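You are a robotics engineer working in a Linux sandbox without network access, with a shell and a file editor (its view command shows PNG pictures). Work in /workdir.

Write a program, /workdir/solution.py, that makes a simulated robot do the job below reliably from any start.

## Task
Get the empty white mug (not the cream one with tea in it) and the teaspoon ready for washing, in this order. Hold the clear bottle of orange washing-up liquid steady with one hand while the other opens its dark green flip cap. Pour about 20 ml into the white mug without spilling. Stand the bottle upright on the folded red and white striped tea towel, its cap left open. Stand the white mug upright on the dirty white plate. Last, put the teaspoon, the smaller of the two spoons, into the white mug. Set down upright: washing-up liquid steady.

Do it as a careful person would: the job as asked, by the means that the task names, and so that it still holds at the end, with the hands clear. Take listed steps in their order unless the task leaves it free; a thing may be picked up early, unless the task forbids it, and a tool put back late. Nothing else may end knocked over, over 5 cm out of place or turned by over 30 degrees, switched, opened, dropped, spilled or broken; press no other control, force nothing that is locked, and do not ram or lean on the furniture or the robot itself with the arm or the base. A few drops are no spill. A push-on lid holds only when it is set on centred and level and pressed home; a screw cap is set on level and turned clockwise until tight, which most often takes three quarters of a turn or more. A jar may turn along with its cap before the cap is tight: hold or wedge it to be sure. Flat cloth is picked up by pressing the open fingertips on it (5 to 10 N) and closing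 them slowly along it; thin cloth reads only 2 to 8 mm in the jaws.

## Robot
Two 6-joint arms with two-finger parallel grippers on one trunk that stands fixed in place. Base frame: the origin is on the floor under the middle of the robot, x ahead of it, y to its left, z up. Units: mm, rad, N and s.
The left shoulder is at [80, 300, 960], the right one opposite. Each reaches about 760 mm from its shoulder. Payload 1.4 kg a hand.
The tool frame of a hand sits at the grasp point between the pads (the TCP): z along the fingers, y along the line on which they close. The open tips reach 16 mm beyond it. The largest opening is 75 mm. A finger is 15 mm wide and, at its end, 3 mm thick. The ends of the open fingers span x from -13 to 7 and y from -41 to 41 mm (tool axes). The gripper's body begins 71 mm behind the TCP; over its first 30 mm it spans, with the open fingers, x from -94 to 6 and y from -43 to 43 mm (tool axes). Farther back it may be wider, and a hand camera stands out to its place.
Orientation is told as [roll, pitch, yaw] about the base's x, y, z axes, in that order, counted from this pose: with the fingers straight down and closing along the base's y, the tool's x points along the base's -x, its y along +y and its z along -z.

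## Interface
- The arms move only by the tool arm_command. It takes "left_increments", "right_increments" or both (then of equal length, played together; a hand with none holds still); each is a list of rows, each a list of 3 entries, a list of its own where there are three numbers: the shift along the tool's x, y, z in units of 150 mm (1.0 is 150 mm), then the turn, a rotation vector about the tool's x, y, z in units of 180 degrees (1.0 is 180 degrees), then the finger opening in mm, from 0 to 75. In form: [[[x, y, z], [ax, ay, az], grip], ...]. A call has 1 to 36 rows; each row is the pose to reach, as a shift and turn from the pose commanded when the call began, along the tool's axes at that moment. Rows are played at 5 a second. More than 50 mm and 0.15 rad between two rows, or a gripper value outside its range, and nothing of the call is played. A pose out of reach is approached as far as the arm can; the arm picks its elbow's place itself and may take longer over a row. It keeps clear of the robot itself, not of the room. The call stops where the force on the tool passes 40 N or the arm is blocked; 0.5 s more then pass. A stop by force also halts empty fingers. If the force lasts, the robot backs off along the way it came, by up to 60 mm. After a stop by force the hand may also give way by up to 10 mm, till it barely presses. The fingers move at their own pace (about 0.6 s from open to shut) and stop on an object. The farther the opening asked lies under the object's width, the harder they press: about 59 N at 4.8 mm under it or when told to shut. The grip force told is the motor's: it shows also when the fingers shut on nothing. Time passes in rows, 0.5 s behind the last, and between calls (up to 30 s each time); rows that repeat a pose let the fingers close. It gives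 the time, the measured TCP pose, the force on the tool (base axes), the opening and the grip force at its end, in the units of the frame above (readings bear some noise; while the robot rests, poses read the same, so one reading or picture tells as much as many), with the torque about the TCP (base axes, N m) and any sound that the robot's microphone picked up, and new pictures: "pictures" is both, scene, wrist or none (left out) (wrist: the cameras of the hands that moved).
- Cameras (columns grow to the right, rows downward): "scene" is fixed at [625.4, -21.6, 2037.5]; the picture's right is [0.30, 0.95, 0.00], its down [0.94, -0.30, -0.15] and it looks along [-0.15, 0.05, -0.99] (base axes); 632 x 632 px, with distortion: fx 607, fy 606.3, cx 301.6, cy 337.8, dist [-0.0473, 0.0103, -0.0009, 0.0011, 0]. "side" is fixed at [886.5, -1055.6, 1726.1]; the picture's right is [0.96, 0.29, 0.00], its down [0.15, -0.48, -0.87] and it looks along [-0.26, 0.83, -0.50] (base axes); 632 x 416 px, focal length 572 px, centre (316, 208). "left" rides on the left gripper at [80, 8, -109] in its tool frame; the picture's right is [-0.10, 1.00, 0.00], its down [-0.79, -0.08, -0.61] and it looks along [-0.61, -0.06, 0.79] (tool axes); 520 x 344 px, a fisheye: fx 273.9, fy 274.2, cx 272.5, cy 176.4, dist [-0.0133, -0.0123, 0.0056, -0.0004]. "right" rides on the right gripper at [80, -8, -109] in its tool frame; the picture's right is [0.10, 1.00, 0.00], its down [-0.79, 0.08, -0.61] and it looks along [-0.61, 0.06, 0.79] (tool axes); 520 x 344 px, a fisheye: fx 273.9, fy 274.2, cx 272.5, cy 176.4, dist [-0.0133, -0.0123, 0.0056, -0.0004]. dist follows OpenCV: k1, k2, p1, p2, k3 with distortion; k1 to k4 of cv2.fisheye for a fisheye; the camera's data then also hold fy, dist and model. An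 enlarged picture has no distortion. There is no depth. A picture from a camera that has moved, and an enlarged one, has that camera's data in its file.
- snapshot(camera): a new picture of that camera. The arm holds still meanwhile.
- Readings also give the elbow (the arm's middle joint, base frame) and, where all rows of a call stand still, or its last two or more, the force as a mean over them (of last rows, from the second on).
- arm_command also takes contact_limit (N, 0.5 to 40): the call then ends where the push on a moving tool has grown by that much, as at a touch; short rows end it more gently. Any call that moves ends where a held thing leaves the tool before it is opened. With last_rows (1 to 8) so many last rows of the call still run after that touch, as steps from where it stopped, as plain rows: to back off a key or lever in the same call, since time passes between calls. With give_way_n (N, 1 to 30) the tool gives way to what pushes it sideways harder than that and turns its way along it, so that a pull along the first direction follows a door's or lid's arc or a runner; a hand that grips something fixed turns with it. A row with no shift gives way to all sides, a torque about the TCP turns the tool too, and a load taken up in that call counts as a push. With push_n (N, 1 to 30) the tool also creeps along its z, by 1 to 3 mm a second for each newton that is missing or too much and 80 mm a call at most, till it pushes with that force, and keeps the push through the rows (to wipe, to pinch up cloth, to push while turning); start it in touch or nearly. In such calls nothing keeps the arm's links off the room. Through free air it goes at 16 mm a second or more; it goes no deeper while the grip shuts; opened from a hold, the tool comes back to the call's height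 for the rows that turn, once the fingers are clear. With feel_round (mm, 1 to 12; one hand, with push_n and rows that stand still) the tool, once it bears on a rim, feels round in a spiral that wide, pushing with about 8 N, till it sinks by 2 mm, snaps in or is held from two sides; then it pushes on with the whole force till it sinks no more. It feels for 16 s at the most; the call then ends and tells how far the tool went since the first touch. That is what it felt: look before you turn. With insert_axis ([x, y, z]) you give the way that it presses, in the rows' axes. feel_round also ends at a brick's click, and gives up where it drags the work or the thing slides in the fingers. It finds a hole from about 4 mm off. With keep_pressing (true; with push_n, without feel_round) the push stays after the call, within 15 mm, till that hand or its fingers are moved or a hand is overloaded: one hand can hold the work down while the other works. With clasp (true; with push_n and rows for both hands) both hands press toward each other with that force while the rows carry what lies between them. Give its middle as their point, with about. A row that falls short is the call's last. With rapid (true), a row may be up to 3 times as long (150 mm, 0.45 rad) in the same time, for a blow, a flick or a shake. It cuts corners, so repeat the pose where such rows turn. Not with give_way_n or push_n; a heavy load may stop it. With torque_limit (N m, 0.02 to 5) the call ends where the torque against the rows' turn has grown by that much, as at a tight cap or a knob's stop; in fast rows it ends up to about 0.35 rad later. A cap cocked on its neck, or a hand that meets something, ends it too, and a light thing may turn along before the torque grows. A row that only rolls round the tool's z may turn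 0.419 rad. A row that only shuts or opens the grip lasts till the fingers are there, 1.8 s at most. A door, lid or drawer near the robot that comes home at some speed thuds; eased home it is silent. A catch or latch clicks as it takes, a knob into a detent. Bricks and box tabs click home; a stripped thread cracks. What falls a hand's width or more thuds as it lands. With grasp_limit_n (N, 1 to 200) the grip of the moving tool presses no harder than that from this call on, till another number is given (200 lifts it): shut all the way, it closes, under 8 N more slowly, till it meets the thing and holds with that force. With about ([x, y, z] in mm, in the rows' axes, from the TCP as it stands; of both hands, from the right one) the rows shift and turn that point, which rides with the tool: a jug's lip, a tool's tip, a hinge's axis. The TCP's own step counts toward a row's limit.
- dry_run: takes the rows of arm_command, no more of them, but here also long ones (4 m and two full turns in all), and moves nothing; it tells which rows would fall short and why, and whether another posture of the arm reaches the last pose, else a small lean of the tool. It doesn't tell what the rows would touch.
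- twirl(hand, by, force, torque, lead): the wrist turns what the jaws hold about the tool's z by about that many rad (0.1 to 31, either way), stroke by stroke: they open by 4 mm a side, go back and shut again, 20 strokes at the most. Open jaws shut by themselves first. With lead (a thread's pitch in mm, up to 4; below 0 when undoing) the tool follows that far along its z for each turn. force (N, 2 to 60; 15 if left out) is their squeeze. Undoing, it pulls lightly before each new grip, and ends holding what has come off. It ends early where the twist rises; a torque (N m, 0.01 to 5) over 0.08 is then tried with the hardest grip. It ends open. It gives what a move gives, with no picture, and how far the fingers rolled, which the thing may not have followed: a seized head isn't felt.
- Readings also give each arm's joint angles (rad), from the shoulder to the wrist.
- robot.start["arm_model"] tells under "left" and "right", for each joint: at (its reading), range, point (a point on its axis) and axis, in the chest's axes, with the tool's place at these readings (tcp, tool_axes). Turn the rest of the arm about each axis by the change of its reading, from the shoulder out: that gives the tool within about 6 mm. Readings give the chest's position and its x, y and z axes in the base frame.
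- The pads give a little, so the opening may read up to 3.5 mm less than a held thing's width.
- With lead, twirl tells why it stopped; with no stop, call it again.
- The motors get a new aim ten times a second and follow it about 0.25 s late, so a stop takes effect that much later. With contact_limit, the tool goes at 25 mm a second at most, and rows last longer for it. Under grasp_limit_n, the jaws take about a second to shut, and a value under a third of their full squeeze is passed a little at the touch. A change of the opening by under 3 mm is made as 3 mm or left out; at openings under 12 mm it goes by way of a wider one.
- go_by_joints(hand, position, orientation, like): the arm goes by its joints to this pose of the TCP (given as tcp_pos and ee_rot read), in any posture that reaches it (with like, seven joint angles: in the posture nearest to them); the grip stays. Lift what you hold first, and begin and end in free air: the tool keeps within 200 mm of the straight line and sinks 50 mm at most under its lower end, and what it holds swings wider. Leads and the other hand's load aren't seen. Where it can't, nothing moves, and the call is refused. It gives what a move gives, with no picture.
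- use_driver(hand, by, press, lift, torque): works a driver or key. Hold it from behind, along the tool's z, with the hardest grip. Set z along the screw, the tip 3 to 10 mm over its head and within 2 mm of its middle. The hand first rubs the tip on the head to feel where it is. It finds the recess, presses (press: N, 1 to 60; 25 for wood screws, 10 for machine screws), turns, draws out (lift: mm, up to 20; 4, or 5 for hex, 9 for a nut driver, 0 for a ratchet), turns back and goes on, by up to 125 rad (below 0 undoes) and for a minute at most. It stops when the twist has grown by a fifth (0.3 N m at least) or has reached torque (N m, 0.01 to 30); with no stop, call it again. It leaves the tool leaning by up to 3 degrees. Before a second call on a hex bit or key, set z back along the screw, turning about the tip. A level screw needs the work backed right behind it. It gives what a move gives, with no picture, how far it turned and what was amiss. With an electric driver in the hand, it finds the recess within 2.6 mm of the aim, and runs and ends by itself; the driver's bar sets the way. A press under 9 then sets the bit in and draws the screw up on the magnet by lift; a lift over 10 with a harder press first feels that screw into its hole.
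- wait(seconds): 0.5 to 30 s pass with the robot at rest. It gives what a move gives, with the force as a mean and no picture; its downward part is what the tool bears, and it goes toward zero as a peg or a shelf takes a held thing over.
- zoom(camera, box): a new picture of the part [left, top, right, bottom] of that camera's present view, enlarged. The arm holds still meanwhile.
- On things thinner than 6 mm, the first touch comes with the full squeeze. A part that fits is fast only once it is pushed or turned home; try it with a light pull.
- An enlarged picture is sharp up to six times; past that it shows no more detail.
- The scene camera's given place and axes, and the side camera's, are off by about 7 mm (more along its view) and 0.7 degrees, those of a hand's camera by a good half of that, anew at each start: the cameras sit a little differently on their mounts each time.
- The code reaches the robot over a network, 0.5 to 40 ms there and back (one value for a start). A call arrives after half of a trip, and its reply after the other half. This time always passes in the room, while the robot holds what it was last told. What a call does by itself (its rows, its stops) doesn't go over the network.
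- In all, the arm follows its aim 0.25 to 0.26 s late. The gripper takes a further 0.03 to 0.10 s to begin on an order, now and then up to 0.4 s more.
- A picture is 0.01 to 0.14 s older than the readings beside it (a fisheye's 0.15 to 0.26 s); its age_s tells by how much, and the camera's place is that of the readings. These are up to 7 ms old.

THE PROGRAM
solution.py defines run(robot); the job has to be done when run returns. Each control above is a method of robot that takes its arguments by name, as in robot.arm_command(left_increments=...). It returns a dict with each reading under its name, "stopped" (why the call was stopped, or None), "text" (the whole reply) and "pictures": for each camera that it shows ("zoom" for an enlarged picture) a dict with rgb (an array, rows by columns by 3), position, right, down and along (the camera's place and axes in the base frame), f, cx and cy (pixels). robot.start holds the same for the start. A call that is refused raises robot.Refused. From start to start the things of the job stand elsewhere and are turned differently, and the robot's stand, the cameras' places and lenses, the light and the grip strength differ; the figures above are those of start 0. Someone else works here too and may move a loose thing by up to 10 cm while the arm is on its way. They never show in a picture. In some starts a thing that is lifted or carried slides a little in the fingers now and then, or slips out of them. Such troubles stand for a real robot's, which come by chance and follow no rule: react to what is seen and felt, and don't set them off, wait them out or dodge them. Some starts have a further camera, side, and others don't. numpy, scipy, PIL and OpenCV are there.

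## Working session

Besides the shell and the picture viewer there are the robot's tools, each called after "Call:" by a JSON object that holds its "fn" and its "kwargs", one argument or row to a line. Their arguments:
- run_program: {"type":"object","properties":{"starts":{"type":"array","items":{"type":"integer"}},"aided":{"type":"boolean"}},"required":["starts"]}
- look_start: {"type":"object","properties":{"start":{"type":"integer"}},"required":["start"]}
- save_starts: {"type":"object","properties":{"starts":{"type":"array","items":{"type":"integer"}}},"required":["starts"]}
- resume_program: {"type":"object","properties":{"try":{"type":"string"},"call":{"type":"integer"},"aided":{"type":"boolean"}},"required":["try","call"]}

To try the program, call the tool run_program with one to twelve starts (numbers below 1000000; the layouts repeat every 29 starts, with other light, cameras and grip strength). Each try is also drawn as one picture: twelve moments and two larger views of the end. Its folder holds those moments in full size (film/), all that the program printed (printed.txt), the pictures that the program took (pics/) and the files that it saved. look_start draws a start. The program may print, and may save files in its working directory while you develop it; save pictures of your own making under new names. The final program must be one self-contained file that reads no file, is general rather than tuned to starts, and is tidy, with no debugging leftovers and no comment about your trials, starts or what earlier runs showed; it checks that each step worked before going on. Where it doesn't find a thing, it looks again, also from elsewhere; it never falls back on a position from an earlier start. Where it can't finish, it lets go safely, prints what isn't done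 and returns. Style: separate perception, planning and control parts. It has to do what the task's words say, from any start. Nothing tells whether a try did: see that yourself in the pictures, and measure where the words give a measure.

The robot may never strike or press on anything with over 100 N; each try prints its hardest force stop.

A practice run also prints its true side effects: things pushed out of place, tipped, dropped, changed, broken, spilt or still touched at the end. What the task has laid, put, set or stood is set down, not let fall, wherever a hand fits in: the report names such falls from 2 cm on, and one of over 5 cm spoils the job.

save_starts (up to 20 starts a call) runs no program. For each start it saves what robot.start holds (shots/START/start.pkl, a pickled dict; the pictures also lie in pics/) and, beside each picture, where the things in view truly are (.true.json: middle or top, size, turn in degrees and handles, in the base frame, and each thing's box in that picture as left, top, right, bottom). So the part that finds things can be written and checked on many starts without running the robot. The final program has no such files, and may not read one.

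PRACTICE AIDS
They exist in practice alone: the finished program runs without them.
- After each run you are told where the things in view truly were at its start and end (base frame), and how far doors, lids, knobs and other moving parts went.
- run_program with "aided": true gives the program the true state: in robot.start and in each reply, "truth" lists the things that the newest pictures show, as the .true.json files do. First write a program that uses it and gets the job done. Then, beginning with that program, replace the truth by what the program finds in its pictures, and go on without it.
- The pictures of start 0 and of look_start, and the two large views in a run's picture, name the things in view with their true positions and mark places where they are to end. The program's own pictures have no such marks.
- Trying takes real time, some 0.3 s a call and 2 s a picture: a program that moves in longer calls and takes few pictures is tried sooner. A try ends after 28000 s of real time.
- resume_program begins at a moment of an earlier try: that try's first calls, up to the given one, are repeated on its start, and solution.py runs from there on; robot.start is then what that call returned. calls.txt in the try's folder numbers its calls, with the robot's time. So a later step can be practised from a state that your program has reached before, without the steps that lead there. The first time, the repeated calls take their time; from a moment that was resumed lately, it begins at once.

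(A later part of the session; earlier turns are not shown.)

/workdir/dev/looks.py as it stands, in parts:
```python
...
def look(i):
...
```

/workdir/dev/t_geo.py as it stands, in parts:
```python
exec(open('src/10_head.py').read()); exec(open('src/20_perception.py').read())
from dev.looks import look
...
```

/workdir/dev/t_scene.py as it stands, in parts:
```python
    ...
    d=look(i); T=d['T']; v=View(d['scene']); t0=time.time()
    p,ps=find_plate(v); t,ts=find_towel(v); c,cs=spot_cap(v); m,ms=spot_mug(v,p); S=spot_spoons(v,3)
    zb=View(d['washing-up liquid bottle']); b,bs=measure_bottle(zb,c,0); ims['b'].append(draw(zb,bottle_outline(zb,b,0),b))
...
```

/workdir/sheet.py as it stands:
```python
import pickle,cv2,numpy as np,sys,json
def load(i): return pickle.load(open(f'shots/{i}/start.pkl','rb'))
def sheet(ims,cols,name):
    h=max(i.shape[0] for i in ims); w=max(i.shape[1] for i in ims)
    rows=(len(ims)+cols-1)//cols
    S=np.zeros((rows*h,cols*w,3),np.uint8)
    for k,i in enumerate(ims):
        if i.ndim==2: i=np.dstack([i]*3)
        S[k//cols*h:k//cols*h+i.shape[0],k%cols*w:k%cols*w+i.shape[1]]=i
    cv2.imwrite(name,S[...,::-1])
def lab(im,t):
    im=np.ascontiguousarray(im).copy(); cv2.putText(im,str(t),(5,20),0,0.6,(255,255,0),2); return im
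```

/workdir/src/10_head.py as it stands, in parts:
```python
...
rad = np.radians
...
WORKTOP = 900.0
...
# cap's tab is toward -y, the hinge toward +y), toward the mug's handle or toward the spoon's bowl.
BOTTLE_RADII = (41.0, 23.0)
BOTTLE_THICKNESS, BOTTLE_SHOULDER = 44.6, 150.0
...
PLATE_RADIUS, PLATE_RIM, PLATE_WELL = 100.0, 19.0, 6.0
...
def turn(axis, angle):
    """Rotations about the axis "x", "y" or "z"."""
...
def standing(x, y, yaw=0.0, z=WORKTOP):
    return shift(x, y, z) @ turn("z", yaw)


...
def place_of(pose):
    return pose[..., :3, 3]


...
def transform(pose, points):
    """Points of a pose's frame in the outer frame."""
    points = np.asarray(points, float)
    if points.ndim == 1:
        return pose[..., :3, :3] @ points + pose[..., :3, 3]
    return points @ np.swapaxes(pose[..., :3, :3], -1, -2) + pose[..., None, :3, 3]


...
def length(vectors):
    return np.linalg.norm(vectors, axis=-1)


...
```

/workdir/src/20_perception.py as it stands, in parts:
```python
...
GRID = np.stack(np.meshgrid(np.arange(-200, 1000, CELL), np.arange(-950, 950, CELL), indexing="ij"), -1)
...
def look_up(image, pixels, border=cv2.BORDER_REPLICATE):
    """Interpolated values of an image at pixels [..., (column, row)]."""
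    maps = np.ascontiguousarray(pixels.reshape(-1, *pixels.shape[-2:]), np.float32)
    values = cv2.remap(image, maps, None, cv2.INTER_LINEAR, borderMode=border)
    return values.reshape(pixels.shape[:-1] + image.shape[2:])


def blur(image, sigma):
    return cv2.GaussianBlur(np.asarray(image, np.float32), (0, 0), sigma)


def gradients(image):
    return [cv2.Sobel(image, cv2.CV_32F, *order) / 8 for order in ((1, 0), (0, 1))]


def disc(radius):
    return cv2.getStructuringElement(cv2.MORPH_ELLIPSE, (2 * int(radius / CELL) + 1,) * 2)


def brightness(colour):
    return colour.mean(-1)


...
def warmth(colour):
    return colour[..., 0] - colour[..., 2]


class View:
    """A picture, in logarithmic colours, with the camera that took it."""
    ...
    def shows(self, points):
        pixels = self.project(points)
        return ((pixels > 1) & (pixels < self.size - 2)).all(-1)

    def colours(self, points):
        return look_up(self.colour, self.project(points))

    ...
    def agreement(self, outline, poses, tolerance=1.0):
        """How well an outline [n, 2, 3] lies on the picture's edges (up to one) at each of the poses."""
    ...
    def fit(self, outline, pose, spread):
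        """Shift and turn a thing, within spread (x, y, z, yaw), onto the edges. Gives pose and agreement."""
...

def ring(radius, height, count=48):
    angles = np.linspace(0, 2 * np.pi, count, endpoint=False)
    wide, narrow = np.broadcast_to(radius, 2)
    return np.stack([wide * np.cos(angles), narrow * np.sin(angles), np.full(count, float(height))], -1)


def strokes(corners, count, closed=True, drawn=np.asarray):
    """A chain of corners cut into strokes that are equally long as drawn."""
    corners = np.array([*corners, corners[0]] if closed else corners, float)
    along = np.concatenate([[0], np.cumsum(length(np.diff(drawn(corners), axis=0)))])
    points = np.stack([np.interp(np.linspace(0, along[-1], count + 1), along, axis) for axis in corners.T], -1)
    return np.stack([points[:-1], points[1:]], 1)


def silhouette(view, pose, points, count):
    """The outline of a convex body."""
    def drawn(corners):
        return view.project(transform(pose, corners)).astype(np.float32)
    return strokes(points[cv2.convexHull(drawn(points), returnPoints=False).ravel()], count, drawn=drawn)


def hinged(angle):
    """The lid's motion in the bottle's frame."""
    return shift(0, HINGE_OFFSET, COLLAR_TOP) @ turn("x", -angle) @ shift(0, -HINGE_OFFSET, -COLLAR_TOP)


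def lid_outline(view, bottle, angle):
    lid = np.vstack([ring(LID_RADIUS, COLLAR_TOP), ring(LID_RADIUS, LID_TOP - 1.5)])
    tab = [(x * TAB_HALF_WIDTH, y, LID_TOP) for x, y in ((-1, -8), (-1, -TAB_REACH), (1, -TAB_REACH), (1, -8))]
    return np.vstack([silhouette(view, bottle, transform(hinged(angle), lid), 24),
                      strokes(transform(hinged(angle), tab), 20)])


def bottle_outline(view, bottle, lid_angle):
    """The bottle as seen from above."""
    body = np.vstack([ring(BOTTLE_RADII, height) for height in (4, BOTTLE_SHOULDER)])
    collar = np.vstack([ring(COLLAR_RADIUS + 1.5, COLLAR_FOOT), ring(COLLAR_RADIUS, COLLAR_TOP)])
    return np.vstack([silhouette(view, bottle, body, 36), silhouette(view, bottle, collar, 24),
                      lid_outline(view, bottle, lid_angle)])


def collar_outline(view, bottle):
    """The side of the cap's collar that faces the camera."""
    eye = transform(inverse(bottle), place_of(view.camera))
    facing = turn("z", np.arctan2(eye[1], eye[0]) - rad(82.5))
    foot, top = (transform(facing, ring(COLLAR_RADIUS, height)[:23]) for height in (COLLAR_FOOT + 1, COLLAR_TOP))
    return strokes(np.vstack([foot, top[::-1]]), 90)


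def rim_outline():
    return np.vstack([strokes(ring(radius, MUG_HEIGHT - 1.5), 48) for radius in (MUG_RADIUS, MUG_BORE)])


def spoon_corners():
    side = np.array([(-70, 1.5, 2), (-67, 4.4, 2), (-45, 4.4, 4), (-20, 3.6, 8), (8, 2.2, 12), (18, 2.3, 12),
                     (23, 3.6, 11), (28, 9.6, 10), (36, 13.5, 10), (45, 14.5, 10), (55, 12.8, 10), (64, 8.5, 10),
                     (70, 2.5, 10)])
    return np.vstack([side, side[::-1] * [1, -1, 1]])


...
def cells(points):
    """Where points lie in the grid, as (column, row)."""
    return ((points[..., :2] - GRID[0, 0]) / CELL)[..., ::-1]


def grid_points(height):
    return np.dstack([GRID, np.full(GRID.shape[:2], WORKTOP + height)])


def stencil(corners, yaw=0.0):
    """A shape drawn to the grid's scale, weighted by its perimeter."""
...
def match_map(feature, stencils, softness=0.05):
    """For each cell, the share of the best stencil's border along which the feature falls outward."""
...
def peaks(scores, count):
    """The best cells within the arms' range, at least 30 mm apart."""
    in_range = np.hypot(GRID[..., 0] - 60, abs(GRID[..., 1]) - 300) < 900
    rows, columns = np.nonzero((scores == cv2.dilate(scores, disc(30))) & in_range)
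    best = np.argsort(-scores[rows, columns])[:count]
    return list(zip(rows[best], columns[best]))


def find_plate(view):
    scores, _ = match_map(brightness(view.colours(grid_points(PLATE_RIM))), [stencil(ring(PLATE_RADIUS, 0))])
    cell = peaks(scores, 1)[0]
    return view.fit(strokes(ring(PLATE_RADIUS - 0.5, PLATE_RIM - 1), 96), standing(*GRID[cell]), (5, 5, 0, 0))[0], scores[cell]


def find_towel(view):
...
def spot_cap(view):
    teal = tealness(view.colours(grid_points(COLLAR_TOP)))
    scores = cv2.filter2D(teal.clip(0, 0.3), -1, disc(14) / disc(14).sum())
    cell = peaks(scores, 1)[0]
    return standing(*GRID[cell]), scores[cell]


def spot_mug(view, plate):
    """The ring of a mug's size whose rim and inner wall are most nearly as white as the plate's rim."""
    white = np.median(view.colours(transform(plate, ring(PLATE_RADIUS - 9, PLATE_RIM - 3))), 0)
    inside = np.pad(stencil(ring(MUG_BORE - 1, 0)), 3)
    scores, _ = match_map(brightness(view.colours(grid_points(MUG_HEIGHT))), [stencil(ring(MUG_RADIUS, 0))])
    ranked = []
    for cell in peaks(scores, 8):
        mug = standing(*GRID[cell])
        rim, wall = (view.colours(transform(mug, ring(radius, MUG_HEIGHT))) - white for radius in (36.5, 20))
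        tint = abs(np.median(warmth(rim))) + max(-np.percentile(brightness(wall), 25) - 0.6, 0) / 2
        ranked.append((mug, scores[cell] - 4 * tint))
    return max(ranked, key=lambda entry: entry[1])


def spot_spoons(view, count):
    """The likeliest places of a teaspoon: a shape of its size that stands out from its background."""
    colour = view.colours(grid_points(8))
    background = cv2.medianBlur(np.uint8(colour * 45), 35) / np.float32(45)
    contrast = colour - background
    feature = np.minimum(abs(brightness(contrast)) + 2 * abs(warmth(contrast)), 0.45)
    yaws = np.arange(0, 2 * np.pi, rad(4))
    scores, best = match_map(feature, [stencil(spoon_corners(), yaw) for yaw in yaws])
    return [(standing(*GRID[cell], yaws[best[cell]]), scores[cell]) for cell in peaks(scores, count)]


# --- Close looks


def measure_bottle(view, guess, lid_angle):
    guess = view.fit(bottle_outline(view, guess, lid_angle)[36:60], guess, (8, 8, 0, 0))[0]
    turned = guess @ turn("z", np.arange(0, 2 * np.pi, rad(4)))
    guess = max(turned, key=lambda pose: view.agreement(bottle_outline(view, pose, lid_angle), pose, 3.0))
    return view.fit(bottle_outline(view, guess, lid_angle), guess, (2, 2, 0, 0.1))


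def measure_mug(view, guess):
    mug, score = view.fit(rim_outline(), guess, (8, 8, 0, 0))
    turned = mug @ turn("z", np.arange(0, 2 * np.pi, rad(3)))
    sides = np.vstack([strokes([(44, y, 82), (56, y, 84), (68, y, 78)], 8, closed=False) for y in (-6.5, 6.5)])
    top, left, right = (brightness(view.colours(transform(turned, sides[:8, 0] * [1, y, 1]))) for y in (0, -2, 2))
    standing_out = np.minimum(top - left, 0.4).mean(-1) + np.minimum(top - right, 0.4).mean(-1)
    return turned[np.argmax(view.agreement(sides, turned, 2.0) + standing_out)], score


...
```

View /workdir/view/a.png

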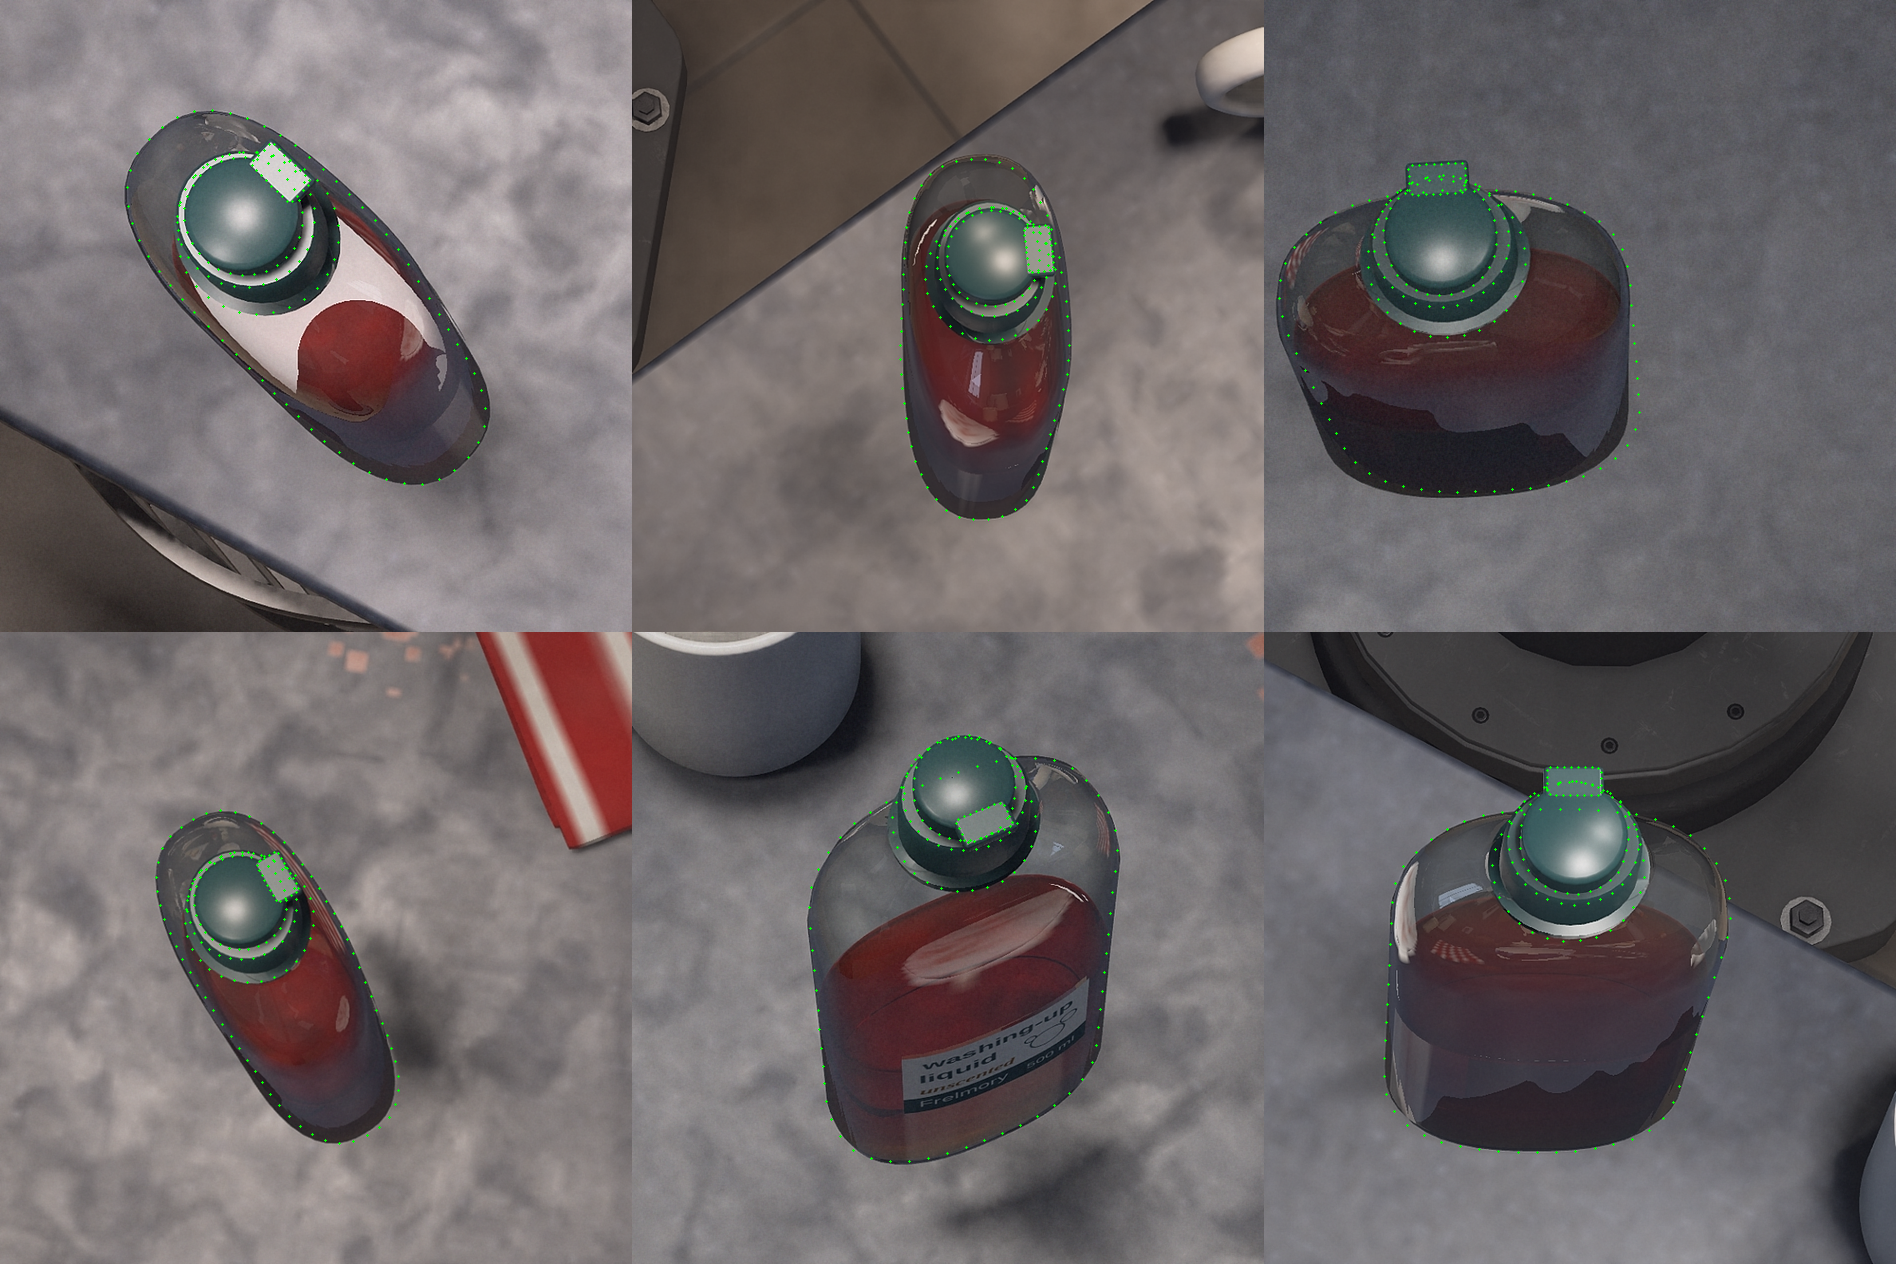

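```bash
cd /workdir; python3 - <<'E'
s=open('src/10_head.py').read()
a=s.index("BOTTLE_RADII = "); b=s.index("PLATE_RADIUS")
s=s[:a]+'''BOTTLE_SECTIONS = ((41.4, 22.4, 4.0), (41.4, 22.4, 162.5), (37.0, 20.3, 178.0))
BOTTLE_THICKNESS = 44.6
FLANGE_RADIUS, COLLAR_RADIUS, COLLAR_FOOT, COLLAR_TOP = 18.2, 15.3, 194.5, 213.5
LID_RADIUS, LID_TOP, HINGE_OFFSET = 12.5, 222.2, 14.0
TAB_REACH, TAB_HALF_WIDTH = 15.8, 6.3
MUG_RADIUS, MUG_BORE, MUG_HEIGHT, MUG_FLOOR = 39.4, 36.1, 95.0, 6.0
'''+s[b:]
open('src/10_head.py','w').write(s)
s=open('src/20_perception.py').read()
s=s.replace('''def ring(radius, height, count=48):
    angles = np.linspace(0, 2 * np.pi, count, endpoint=False)
    wide, narrow = np.broadcast_to(radius, 2)
    return np.stack([wide * np.cos(angles), narrow * np.sin(angles), np.full(count, float(height))], -1)
''','''def ring(radius, height, count=48):
    angles = np.linspace(0, 2 * np.pi, count, endpoint=False)
    return np.stack([radius * np.cos(angles), radius * np.sin(angles), np.full(count, float(height))], -1)


def bottle_body():
    oval = np.sign(ring(1, 1)) * abs(ring(1, 1)) ** 0.8
    return np.vstack([oval * section for section in BOTTLE_SECTIONS])
''')
a=s.index("def lid_outline"); b=s.index("def collar_outline")
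s=s[:a]+'''def lid_outline(view, bottle, angle):
    lid = np.vstack([ring(LID_RADIUS, COLLAR_TOP), ring(LID_RADIUS, LID_TOP - 1.2)])
    return silhouette(view, bottle, transform(hinged(angle), lid), 24)


def cap_outline(view, bottle):
    """The collar as seen from above."""
    collar = np.vstack([ring(FLANGE_RADIUS, COLLAR_FOOT), ring(COLLAR_RADIUS, COLLAR_TOP)])
    return np.vstack([silhouette(view, bottle, collar, 24), strokes(ring(COLLAR_RADIUS, COLLAR_TOP), 24)])


def bottle_outline(view, bottle, lid_angle):
    tab = [(x * TAB_HALF_WIDTH, y, LID_TOP) for x, y in ((-1, -9), (-1, -TAB_REACH), (1, -TAB_REACH), (1, -9))]
    return np.vstack([silhouette(view, bottle, bottle_body(), 40), cap_outline(view, bottle),
                      lid_outline(view, bottle, lid_angle), strokes(transform(hinged(lid_angle), tab), 32)])


'''+s[b:]
a=s.index("def measure_bottle"); b=s.index("def measure_mug")
s=s[:a]+'''def measure_bottle(view, guess, lid_angle):
    guess = view.fit(cap_outline(view, guess), guess, (8, 8, 0, 0))[0]
    turned = guess @ turn("z", np.arange(0, 2 * np.pi, rad(4)))
    guess = max(turned, key=lambda pose: view.agreement(bottle_outline(view, pose, lid_angle), pose, 2.0))
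    fits = [view.fit(bottle_outline(view, pose, lid_angle), pose, (2, 2, 0, 0.12))
            for pose in guess @ turn("z", np.array([0, np.pi]))]
    return max(fits, key=lambda entry: entry[1])


'''+s[b:]
s=s.replace("    inside = np.pad(stencil(ring(MUG_BORE - 1, 0)), 3)\n","")
open('src/20_perception.py','w').write(s)
E
cat > dev/t_mug.py <<'E'
exec(open('src/10_head.py').read()); exec(open('src/20_perception.py').read())
from dev.looks import look
for i in range(20):
    d=look(i); view=View(d['scene']); plate,_=find_plate(view)
    white = np.median(view.colours(transform(plate, ring(PLATE_RADIUS - 9, PLATE_RIM - 3))), 0)
    scores, _ = match_map(brightness(view.colours(grid_points(MUG_HEIGHT))), [stencil(ring(MUG_RADIUS, 0))]); s=f'{i:2d}'
    for cell in peaks(scores, 4):
        mug = standing(*GRID[cell]); mug,a=view.fit(rim_outline()[:48],mug,(4,4,0,0))
        rim, wall = (view.colours(transform(mug, ring(radius, MUG_HEIGHT))) - white for radius in (37, 20))
        s+=' |%s %.2f %.2f w%5.2f b%5.2f in%5.2f'%('*' if length(GRID[cell]-d['T']['mug'][:2])<45 else ' ',scores[cell],a,np.median(warmth(rim)),np.median(brightness(rim)),np.percentile(brightness(wall), 25))
    print(s)
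E
PYTHONPATH=$PYTHONPATH:. python3 dev/t_mug.py
```

```text
 0 |  0.73 0.93 w-0.13 b-0.44 in-1.14 |* 0.68 0.86 w-0.01 b-0.04 in-0.55 |  0.57 0.88 w 0.11 b-0.27 in-1.83 |  0.47 0.53 w-0.00 b-0.39 in-0.41
 1 |  0.75 0.93 w-0.10 b-0.42 in-1.05 |* 0.62 0.85 w 0.01 b 0.02 in-0.42 |  0.51 0.87 w 0.13 b-0.30 in-1.75 |  0.50 0.53 w 0.01 b-0.47 in-0.49
 2 |  0.72 0.92 w-0.09 b-0.35 in-1.08 |* 0.58 0.85 w-0.00 b-0.01 in-0.52 |  0.50 0.90 w 0.12 b-0.27 in-1.82 |  0.38 0.32 w 0.24 b-0.81 in-0.86
 3 |  0.52 0.71 w-0.13 b-0.35 in-1.39 |  0.48 0.49 w-0.03 b-0.61 in-1.42 |  0.43 0.49 w 0.01 b-0.29 in-0.30 |  0.43 0.39 w-0.04 b-0.60 in-0.17
 4 |  0.77 0.92 w-0.12 b-0.54 in-0.84 |* 0.65 0.83 w 0.00 b 0.05 in 0.17 |  0.51 0.86 w 0.13 b-0.34 in-1.87 |  0.46 0.38 w-0.06 b-0.09 in-0.22
 5 |  0.77 0.92 w-0.14 b-0.44 in-1.08 |  0.65 0.83 w 0.11 b-0.18 in-1.77 |* 0.64 0.82 w-0.00 b 0.02 in-0.46 |  0.48 0.54 w 0.01 b-0.48 in-0.49
 6 |  0.73 0.93 w-0.13 b-0.43 in-1.37 |* 0.57 0.86 w 0.00 b-0.02 in-0.64 |  0.49 0.54 w-0.02 b-0.41 in-1.67 |  0.47 0.90 w 0.11 b-0.28 in-1.80
 7 |* 0.75 0.87 w-0.00 b 0.06 in-0.48 |  0.66 0.87 w 0.11 b-0.15 in-1.79 |  0.47 0.50 w-0.01 b-0.29 in-0.30 |  0.44 0.34 w-0.14 b-0.34 in-0.24
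 8 |  0.77 0.93 w-0.10 b-0.42 in-0.73 |* 0.66 0.82 w-0.00 b 0.07 in-0.11 |  0.54 0.84 w 0.13 b-0.23 in-1.76 |  0.45 0.40 w-0.05 b-0.26 in-0.29
 9 |* 0.55 0.83 w-0.01 b 0.07 in-0.31 |  0.43 0.47 w-0.09 b-0.64 in-0.72 |  0.42 0.54 w-0.05 b-0.72 in-1.51 |  0.39 0.86 w 0.14 b-0.28 in-1.74
10 |  0.78 0.93 w-0.09 b-0.40 in-0.70 |* 0.64 0.83 w-0.01 b 0.02 in-0.17 |  0.51 0.85 w 0.13 b-0.17 in-1.71 |  0.45 0.38 w-0.04 b-0.26 in-0.29
11 |  0.78 0.93 w-0.10 b-0.49 in-0.74 |* 0.55 0.83 w-0.00 b 0.05 in-0.19 |  0.50 0.85 w 0.14 b-0.25 in-1.74 |  0.47 0.52 w-0.04 b-0.72 in-1.39
12 |* 0.54 0.85 w-0.00 b-0.02 in-0.12 |  0.47 0.48 w-0.04 b-0.74 in-1.47 |  0.47 0.39 w-0.05 b-0.26 in-0.16 |  0.35 0.00 w-0.04 b-0.14 in-0.10
13 |  0.75 0.91 w-0.13 b-0.40 in-1.76 |* 0.66 0.84 w-0.02 b-0.01 in-0.66 |  0.53 0.88 w 0.11 b-0.19 in-1.93 |  0.46 0.49 w 0.03 b-0.51 in-0.52
14 |  0.76 0.92 w-0.11 b-0.44 in-1.11 |* 0.70 0.86 w-0.01 b 0.01 in-0.53 |  0.61 0.86 w 0.12 b-0.39 in-1.79 |  0.48 0.57 w-0.02 b-0.51 in-0.53
15 |  0.72 0.92 w-0.15 b-0.42 in-1.46 |* 0.70 0.85 w-0.01 b 0.03 in-0.78 |  0.62 0.90 w 0.10 b-0.20 in-1.78 |  0.40 0.46 w-0.03 b-0.69 in-1.72
16 |* 0.66 0.82 w-0.02 b 0.08 in-0.47 |  0.57 0.87 w 0.13 b-0.18 in-1.87 |  0.50 0.55 w 0.03 b-0.36 in-0.39 |  0.47 0.60 w-0.09 b-0.46 in-1.14
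17 |* 0.77 0.89 w-0.01 b-0.01 in-0.60 |  0.74 0.91 w-0.13 b-0.53 in-1.62 |  0.62 0.89 w 0.12 b-0.32 in-1.96 |  0.50 0.56 w 0.00 b-0.50 in-0.50
18 |  0.73 0.91 w-0.13 b-0.36 in-1.01 |* 0.64 0.83 w-0.01 b 0.14 in-0.34 |  0.56 0.85 w 0.12 b-0.19 in-1.70 |  0.53 0.44 w-0.05 b-0.59 in-1.45
19 |  0.73 0.92 w-0.08 b-0.48 in-0.72 |* 0.63 0.83 w-0.01 b 0.05 in-0.39 |  0.47 0.45 w-0.02 b-0.31 in-0.27 |  0.46 0.83 w 0.16 b-0.34 in-1.72
```

```bash
cd /workdir; python3 - <<'E'
s=open('src/20_perception.py').read()
a=s.index("def spot_mug"); b=s.index("# --- Close looks")
s=s[:a]+'''def spot_mug(view, plate):
    """The rim of a mug's size that is most nearly as white and bright as the plate's."""
    white = np.median(view.colours(transform(plate, ring(PLATE_RADIUS - 9, PLATE_RIM - 3))), 0)
    band = np.vstack([ring(MUG_RADIUS + 1, 0)[[*range(48), 0]], ring(MUG_BORE - 2, 0)[[0, *range(47, -1, -1)]]])
    scores, _ = match_map(brightness(view.colours(grid_points(MUG_HEIGHT))), [stencil(band)])
    ranked = []
    for cell in peaks(scores, 8):
        mug, roundness = view.fit(strokes(ring(MUG_RADIUS, MUG_HEIGHT), 48), standing(*GRID[cell]), (5, 5, 0, 0))
        rim = np.median(view.colours(transform(mug, ring(MUG_RADIUS - 2, MUG_HEIGHT))), 0) - white
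        ranked.append((mug, roundness - 3 * abs(warmth(rim)) + 2 * min(brightness(rim) + 0.1, 0)))
    return max(ranked, key=lambda entry: entry[1])


def spot_spoons(view):
    """The likeliest places of a teaspoon, best first: shapes of its size that stand out from their background."""
    colour = view.colours(grid_points(8))
    contrast = colour - cv2.medianBlur(np.uint8(colour * 45), 35) / np.float32(45)
    feature = np.minimum(abs(brightness(contrast)) + 2 * abs(warmth(contrast)), 0.45)
    yaws = np.arange(0, 2 * np.pi, rad(4))
    scores, best = match_map(feature, [stencil(spoon_corners(), yaw) for yaw in yaws])
    ranked = []
    for cell in peaks(scores, 10):
        spoon = standing(*GRID[cell], yaws[best[cell]])
        around = look_up(feature, cells(transform(spoon, spoon_corners() * [1.17, 1, 1] + 7 * np.sign(spoon_corners()) * [0, 1, 0])))
        ranked.append((spoon, scores[cell] - around.mean() - np.max(around[[0, 12, 13, 25]]) / 2))
    return sorted(ranked, key=lambda entry: -entry[1])


'''+s[b:]
open('src/20_perception.py','w').write(s)
E
sed -i 's/spot_spoons(v,3)/spot_spoons(v)[:3]/' dev/t_scene.py; PYTHONPATH=$PYTHONPATH:. python3 dev/t_scene.py
```

```text
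 0 pl(  13   -3)0.79 to(  13   -1    2)0.94 bo(  12   -2    0)0.10 0.72 mug(  13   -2    1)0.80 0.81 sp0(  16   -4   -0) [0.43 0.34 0.34] 0.66 4.0s
 1 pl(  13   -7)0.83 to(  13   -5    0)0.93 bo(  10   -6    2)0.16 0.69 mug(  11   -5    2)0.84 0.81 sp0(  11   -7    0) [0.4  0.25 0.22] 0.68 4.0s
 2 pl(   7    6)0.80 to(   4    6    0)0.94 bo(   3    6   -0)0.10 0.67 mug(   3    8    1)0.80 0.70 sp0(   8    5    1) [0.47 0.25 0.25] 0.64 3.9s
 3 pl(  10    4)0.76 to(  13    5    0)0.96 bo(   9    5    1)0.06 0.69 mug(  11   11    1)0.80 0.58 sp0(  13   -0   -1) [0.52 0.29 0.26] 0.68 3.9s
 4 pl(  35    5)0.85 to(  33    7    1)0.94 bo(  29    4    0)0.20 0.57 mug(  30    5    1)0.82 0.77 sp2(-176 -266  -60) [0.3  0.25 0.21] 0.00 3.7s
 5 pl(  -5   13)0.82 to( -10   13    0)0.92 bo( -10   11    1)0.08 0.74 mug( -13   12    1)0.79 0.90 sp0(  -3   16    1) [0.42 0.32 0.22] 0.61 3.9s
 6 pl(   7   -1)0.77 to(   5    1   -1)0.95 bo(   4   -1   -0)0.14 0.69 mug(   4    1    0)0.82 0.76 sp0(   8   -4    1) [0.41 0.36 0.33] 0.68 4.0s
 7 pl(  10   -3)0.78 to(   4   -4    1)0.91 bo(  10   -4    0)0.19 0.62 mug(   7   -4   -1)0.84 0.89 sp0(  15    1    1) [0.39 0.36 0.3 ] 0.65 3.8s
 8 pl( -11    3)0.84 to( -13    2   -1)0.92 bo( -10    6   -1)0.20 0.61 mug(  -8    5    0)0.81 0.81 sp0( -13    3   -1) [0.41 0.38 0.37] 0.65 3.7s
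 9 pl(  12  -17)0.84 to(  12  -16    0)0.96 bo(  10  -12   -2)0.22 0.55 mug(  11  -11    2)0.79 0.62 sp0(-320  301  -58) [0.36 0.34 0.31] 0.00 4.0s
10 pl(   9   -6)0.85 to(   8   -6   -1)0.94 bo(   9   -3    0)0.08 0.59 mug(  10   -4   -2)0.78 0.78 sp0(   6   -5   -0) [0.37 0.28 0.28] 0.58 4.3s
11 pl(  -8   -3)0.82 to(  -6    0    0)0.95 bo(  -7   -1   -0)0.17 0.57 mug(  -4    2    2)0.78 0.53 sp0( 187  807 -134) [0.31 0.31 0.31] 0.00 3.8s
12 pl(   3   -6)0.82 to(   4    0    0)0.95 bo(   0   -4    1)0.21 0.57 mug(  -3    2    2)0.81 0.52 sp2(   5   -5    2) [0.37 0.36 0.35] 0.65 3.8s
13 pl(  10    0)0.72 to(   7   -4    0)0.93 bo(  12   -3   -1)0.07 0.58 mug(  13   -3    0)0.78 0.93 sp0(   7    2   -0) [0.43 0.29 0.24] 0.74 4.0s
14 pl(   0    8)0.79 to(  -1    6   -2)0.86 bo(   1    7    1)0.15 0.72 mug(  -1    6    1)0.82 0.90 sp1(  -1    7   -1) [0.37 0.36 0.33] 0.66 3.8s
15 pl(  -5  -11)0.67 to( -10  -11    0)0.91 bo(  -9  -13    1)0.13 0.65 mug(  -7  -16   -1)0.85 0.88 sp0(  -3   -9    0) [0.48 0.33 0.3 ] 0.62 3.9s
16 pl(  -1    1)0.79 to(  -3    4   -2)0.94 bo(  -0    1    1)0.05 0.64 mug(  -2    2   -1)0.75 0.82 sp0(   2    2    0) [0.5  0.31 0.3 ] 0.78 3.8s
17 pl(  14  -10)0.80 to(  17  -15   -2)0.91 bo(  16  -10   -0)0.07 0.66 mug(  20  -15   -2)0.85 0.90 sp0(  13   -9    0) [0.4  0.23 0.21] 0.72 3.8s
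18 pl(  -1   -0)0.82 to(  -3   -2    1)0.93 bo(   1   -5   -2)0.15 0.73 mug(   5   -4   -1)0.78 0.83 sp0(  -2   -0   -1) [0.47 0.33 0.31] 0.63 3.9s
19 pl( -10  -18)0.82 to( -12  -16   -1)0.95 bo(  -9  -13    0)0.13 0.68 mug( -11  -13    2)0.76 0.82 sp0( -10  -25    1) [0.34 0.3  0.27] 0.55 4.2s
```

```bash
cd /workdir; python3 - <<'E'
s=open('src/20_perception.py').read()
a=s.index("def spot_spoons"); b=s.index("# --- Close looks")
s=s[:a]+'''def find_worktop(view):
    """Each cell's distance beyond the front edge: the line where the warm floor gives way to the cool stone."""
    seen = view.shows(grid_points(0))
    slope = np.stack(gradients(blur(warmth(view.colours(grid_points(0))), 2))[::-1], -1)[seen]
    fall, places = -slope / (length(slope)[:, None] + 0.01), GRID[seen]
    strong = length(fall) > 0.3
    lines = []
    for normal in ring(1, 0, 720)[np.r_[-160:160], :2]:
        votes = np.bincount((places[strong] @ normal / 4).clip(0).astype(int), fall[strong] @ normal)[40:160]
        lines.append((votes.max(), *normal, 4 * (np.argmax(votes) + 40.5)))
    _, x, y, distance = max(lines)
    return GRID @ [x, y] - distance


def covered(view, points):
    """The cells that a convex body hides or covers in the picture."""
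    eye = place_of(view.camera)
    shadow = eye + (points - eye) * (eye[2] - WORKTOP) / (eye[2] - points[:, 2:])
    corners = cv2.convexHull(np.int32(cells(shadow)))
    return cv2.fillConvexPoly(np.zeros(GRID.shape[:2], np.uint8), corners, 1)


def find_clutter(view, searched):
    """The searched cells that anything takes up, and those of them that belong to something bulky."""
    across, down = gradients(blur(view.colours(grid_points(0)), 0.8))
    edges = np.uint8((np.sqrt((across ** 2 + down ** 2).sum(-1)) > 0.085) & searched)
    taken = ndimage.binary_fill_holes(cv2.morphologyEx(edges, cv2.MORPH_CLOSE, disc(10)))
    labels, _ = ndimage.label(taken)
    taken &= np.bincount(labels.ravel())[labels] > 60
    return taken, cv2.morphologyEx(np.uint8(taken), cv2.MORPH_OPEN, disc(24)) > 0


def spot_spoons(view, searched):
    """The likeliest places of a teaspoon, best first: shapes of its size that stand out from their background."""
    colour = view.colours(grid_points(8))
    contrast = colour - cv2.medianBlur(np.uint8(colour * 45), 35) / np.float32(45)
    feature = np.minimum(abs(brightness(contrast)) + 2 * abs(warmth(contrast)), 0.45)
    yaws = np.arange(0, 2 * np.pi, rad(4))
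    scores, best = match_map(feature, [stencil(spoon_corners(), yaw) for yaw in yaws])
    return [(standing(*GRID[cell], yaws[best[cell]]), scores[cell]) for cell in peaks(scores * searched, 5)]


'''+s[b:]
open('src/20_perception.py','w').write(s)
E
cat > dev/t_cl.py <<'E'
exec(open('src/10_head.py').read()); exec(open('src/20_perception.py').read())
from dev.looks import look
from sheet import *
import time
np.set_printoptions(precision=2,suppress=True,linewidth=200)
ims=[]
for i in range(20):
    d=look(i); v=View(d['scene']); T=d['T']; t0=time.time()
    w=find_worktop(v); p=find_plate(v)[0]; t=find_towel(v)[0]; b=spot_cap(v)[0]@turn('z',T['bottle'][2]); m=spot_mug(v,p)[0]@turn('z',T['mug'][2])
    known=covered(v,transform(p,ring(100,19)))|covered(v,transform(t@turn('z',np.pi/4),ring(116,12,4)))|covered(v,transform(b,np.vstack([bottle_body(),ring(18,222)])))|covered(v,transform(m,np.vstack([ring(40,0),ring(40,95),[[80,0,85],[80,0,20]]])))
    searched=(w>10)&v.shows(grid_points(0))&(cv2.dilate(known,disc(12))==0)
    taken,bulky=find_clutter(v,searched)
    S=spot_spoons(v,searched&~bulky)
    k=int(np.argmin([length(place_of(s)[:2]-T['spoon'][:2]) for s,_ in S]))
    print(i,k,int(length(place_of(S[k][0])[:2]-T['spoon'][:2])),np.array([x[1] for x in S]),np.array([v.fit(strokes(spoon_corners(),130),x[0],(5,5,0,.06))[1] for x in S]),round(time.time()-t0,1))
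    im=(np.exp(v.colours(grid_points(0)))-12)*1.3; im[~v.shows(grid_points(0))]=0; im[abs(w)<3]=(0,255,0); im[taken,2]+=120; im[bulky,0]+=120
    ims.append(lab(cv2.resize(np.uint8(im.clip(0,255))[200:][::-1,::-1],None,fx=.66,fy=.66,interpolation=cv2.INTER_AREA),i))
sheet(ims[:17]+ims[18:19],3,'view/a.png')
E
PYTHONPATH=$PYTHONPATH:. python3 dev/t_cl.py
```

```text
0 0 15 [0.55 0.46 0.43 0.34 0.31] [0.57 0.64 0.61 0.11 0.11] 5.8
1 0 14 [0.56 0.53 0.41 0.4  0.34] [0.61 0.66 0.54 0.49 0.42] 4.8
2 0 9 [0.6  0.48 0.42 0.35 0.29] [0.59 0.65 0.56 0.13 0.16] 5.1
3 0 13 [0.63 0.47 0.41 0.32 0.32] [0.64 0.61 0.53 0.15 0.12] 5.1
4 1 38 [0.51 0.46 0.44 0.43 0.41] [0.58 0.41 0.46 0.54 0.3 ] 5.3
5 0 17 [0.6  0.49 0.42 0.37 0.36] [0.48 0.67 0.52 0.15 0.14] 5.5
6 0 8 [0.55 0.44 0.41 0.4  0.37] [0.65 0.66 0.57 0.45 0.53] 5.6
7 0 15 [0.57 0.33 0.28 0.28 0.25] [ 0.58  0.08  0.22 -0.01  0.12] 5.3
8 0 11 [0.58 0.56 0.42 0.39 0.37] [0.58 0.63 0.5  0.13 0.48] 4.9
9 0 22 [0.51 0.43 0.41 0.35 0.35] [0.57 0.56 0.25 0.21 0.33] 4.8
10 0 8 [0.55 0.44 0.39 0.38 0.36] [0.55 0.41 0.51 0.35 0.39] 5.5
11 0 12 [0.5  0.43 0.36 0.32 0.31] [0.45 0.55 0.36 0.1  0.35] 5.5
12 0 6 [0.51 0.38 0.33 0.3  0.3 ] [0.52 0.42 0.34 0.25 0.31] 5.1
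13 0 7 [0.54 0.44 0.44 0.35 0.35] [0.53 0.59 0.59 0.58 0.63] 5.5
14 0 8 [0.52 0.51 0.39 0.34 0.3 ] [0.61 0.69 0.49 0.52 0.54] 5.6
15 0 10 [0.58 0.43 0.43 0.36 0.36] [0.59 0.54 0.67 0.46 0.21] 5.4
16 0 3 [0.61 0.5  0.41 0.38 0.36] [0.63 0.69 0.52 0.16 0.4 ] 5.0
17 0 16 [0.56 0.45 0.4  0.35 0.32] [0.54 0.61 0.59 0.06 0.33] 5.5
18 0 1 [0.59 0.54 0.4  0.35 0.34] [0.52 0.66 0.44 0.35 0.43] 5.6
19 0 28 [0.53 0.53 0.41 0.41 0.31] [0.54 0.67 0.31 0.51 0.63] 5.6
```

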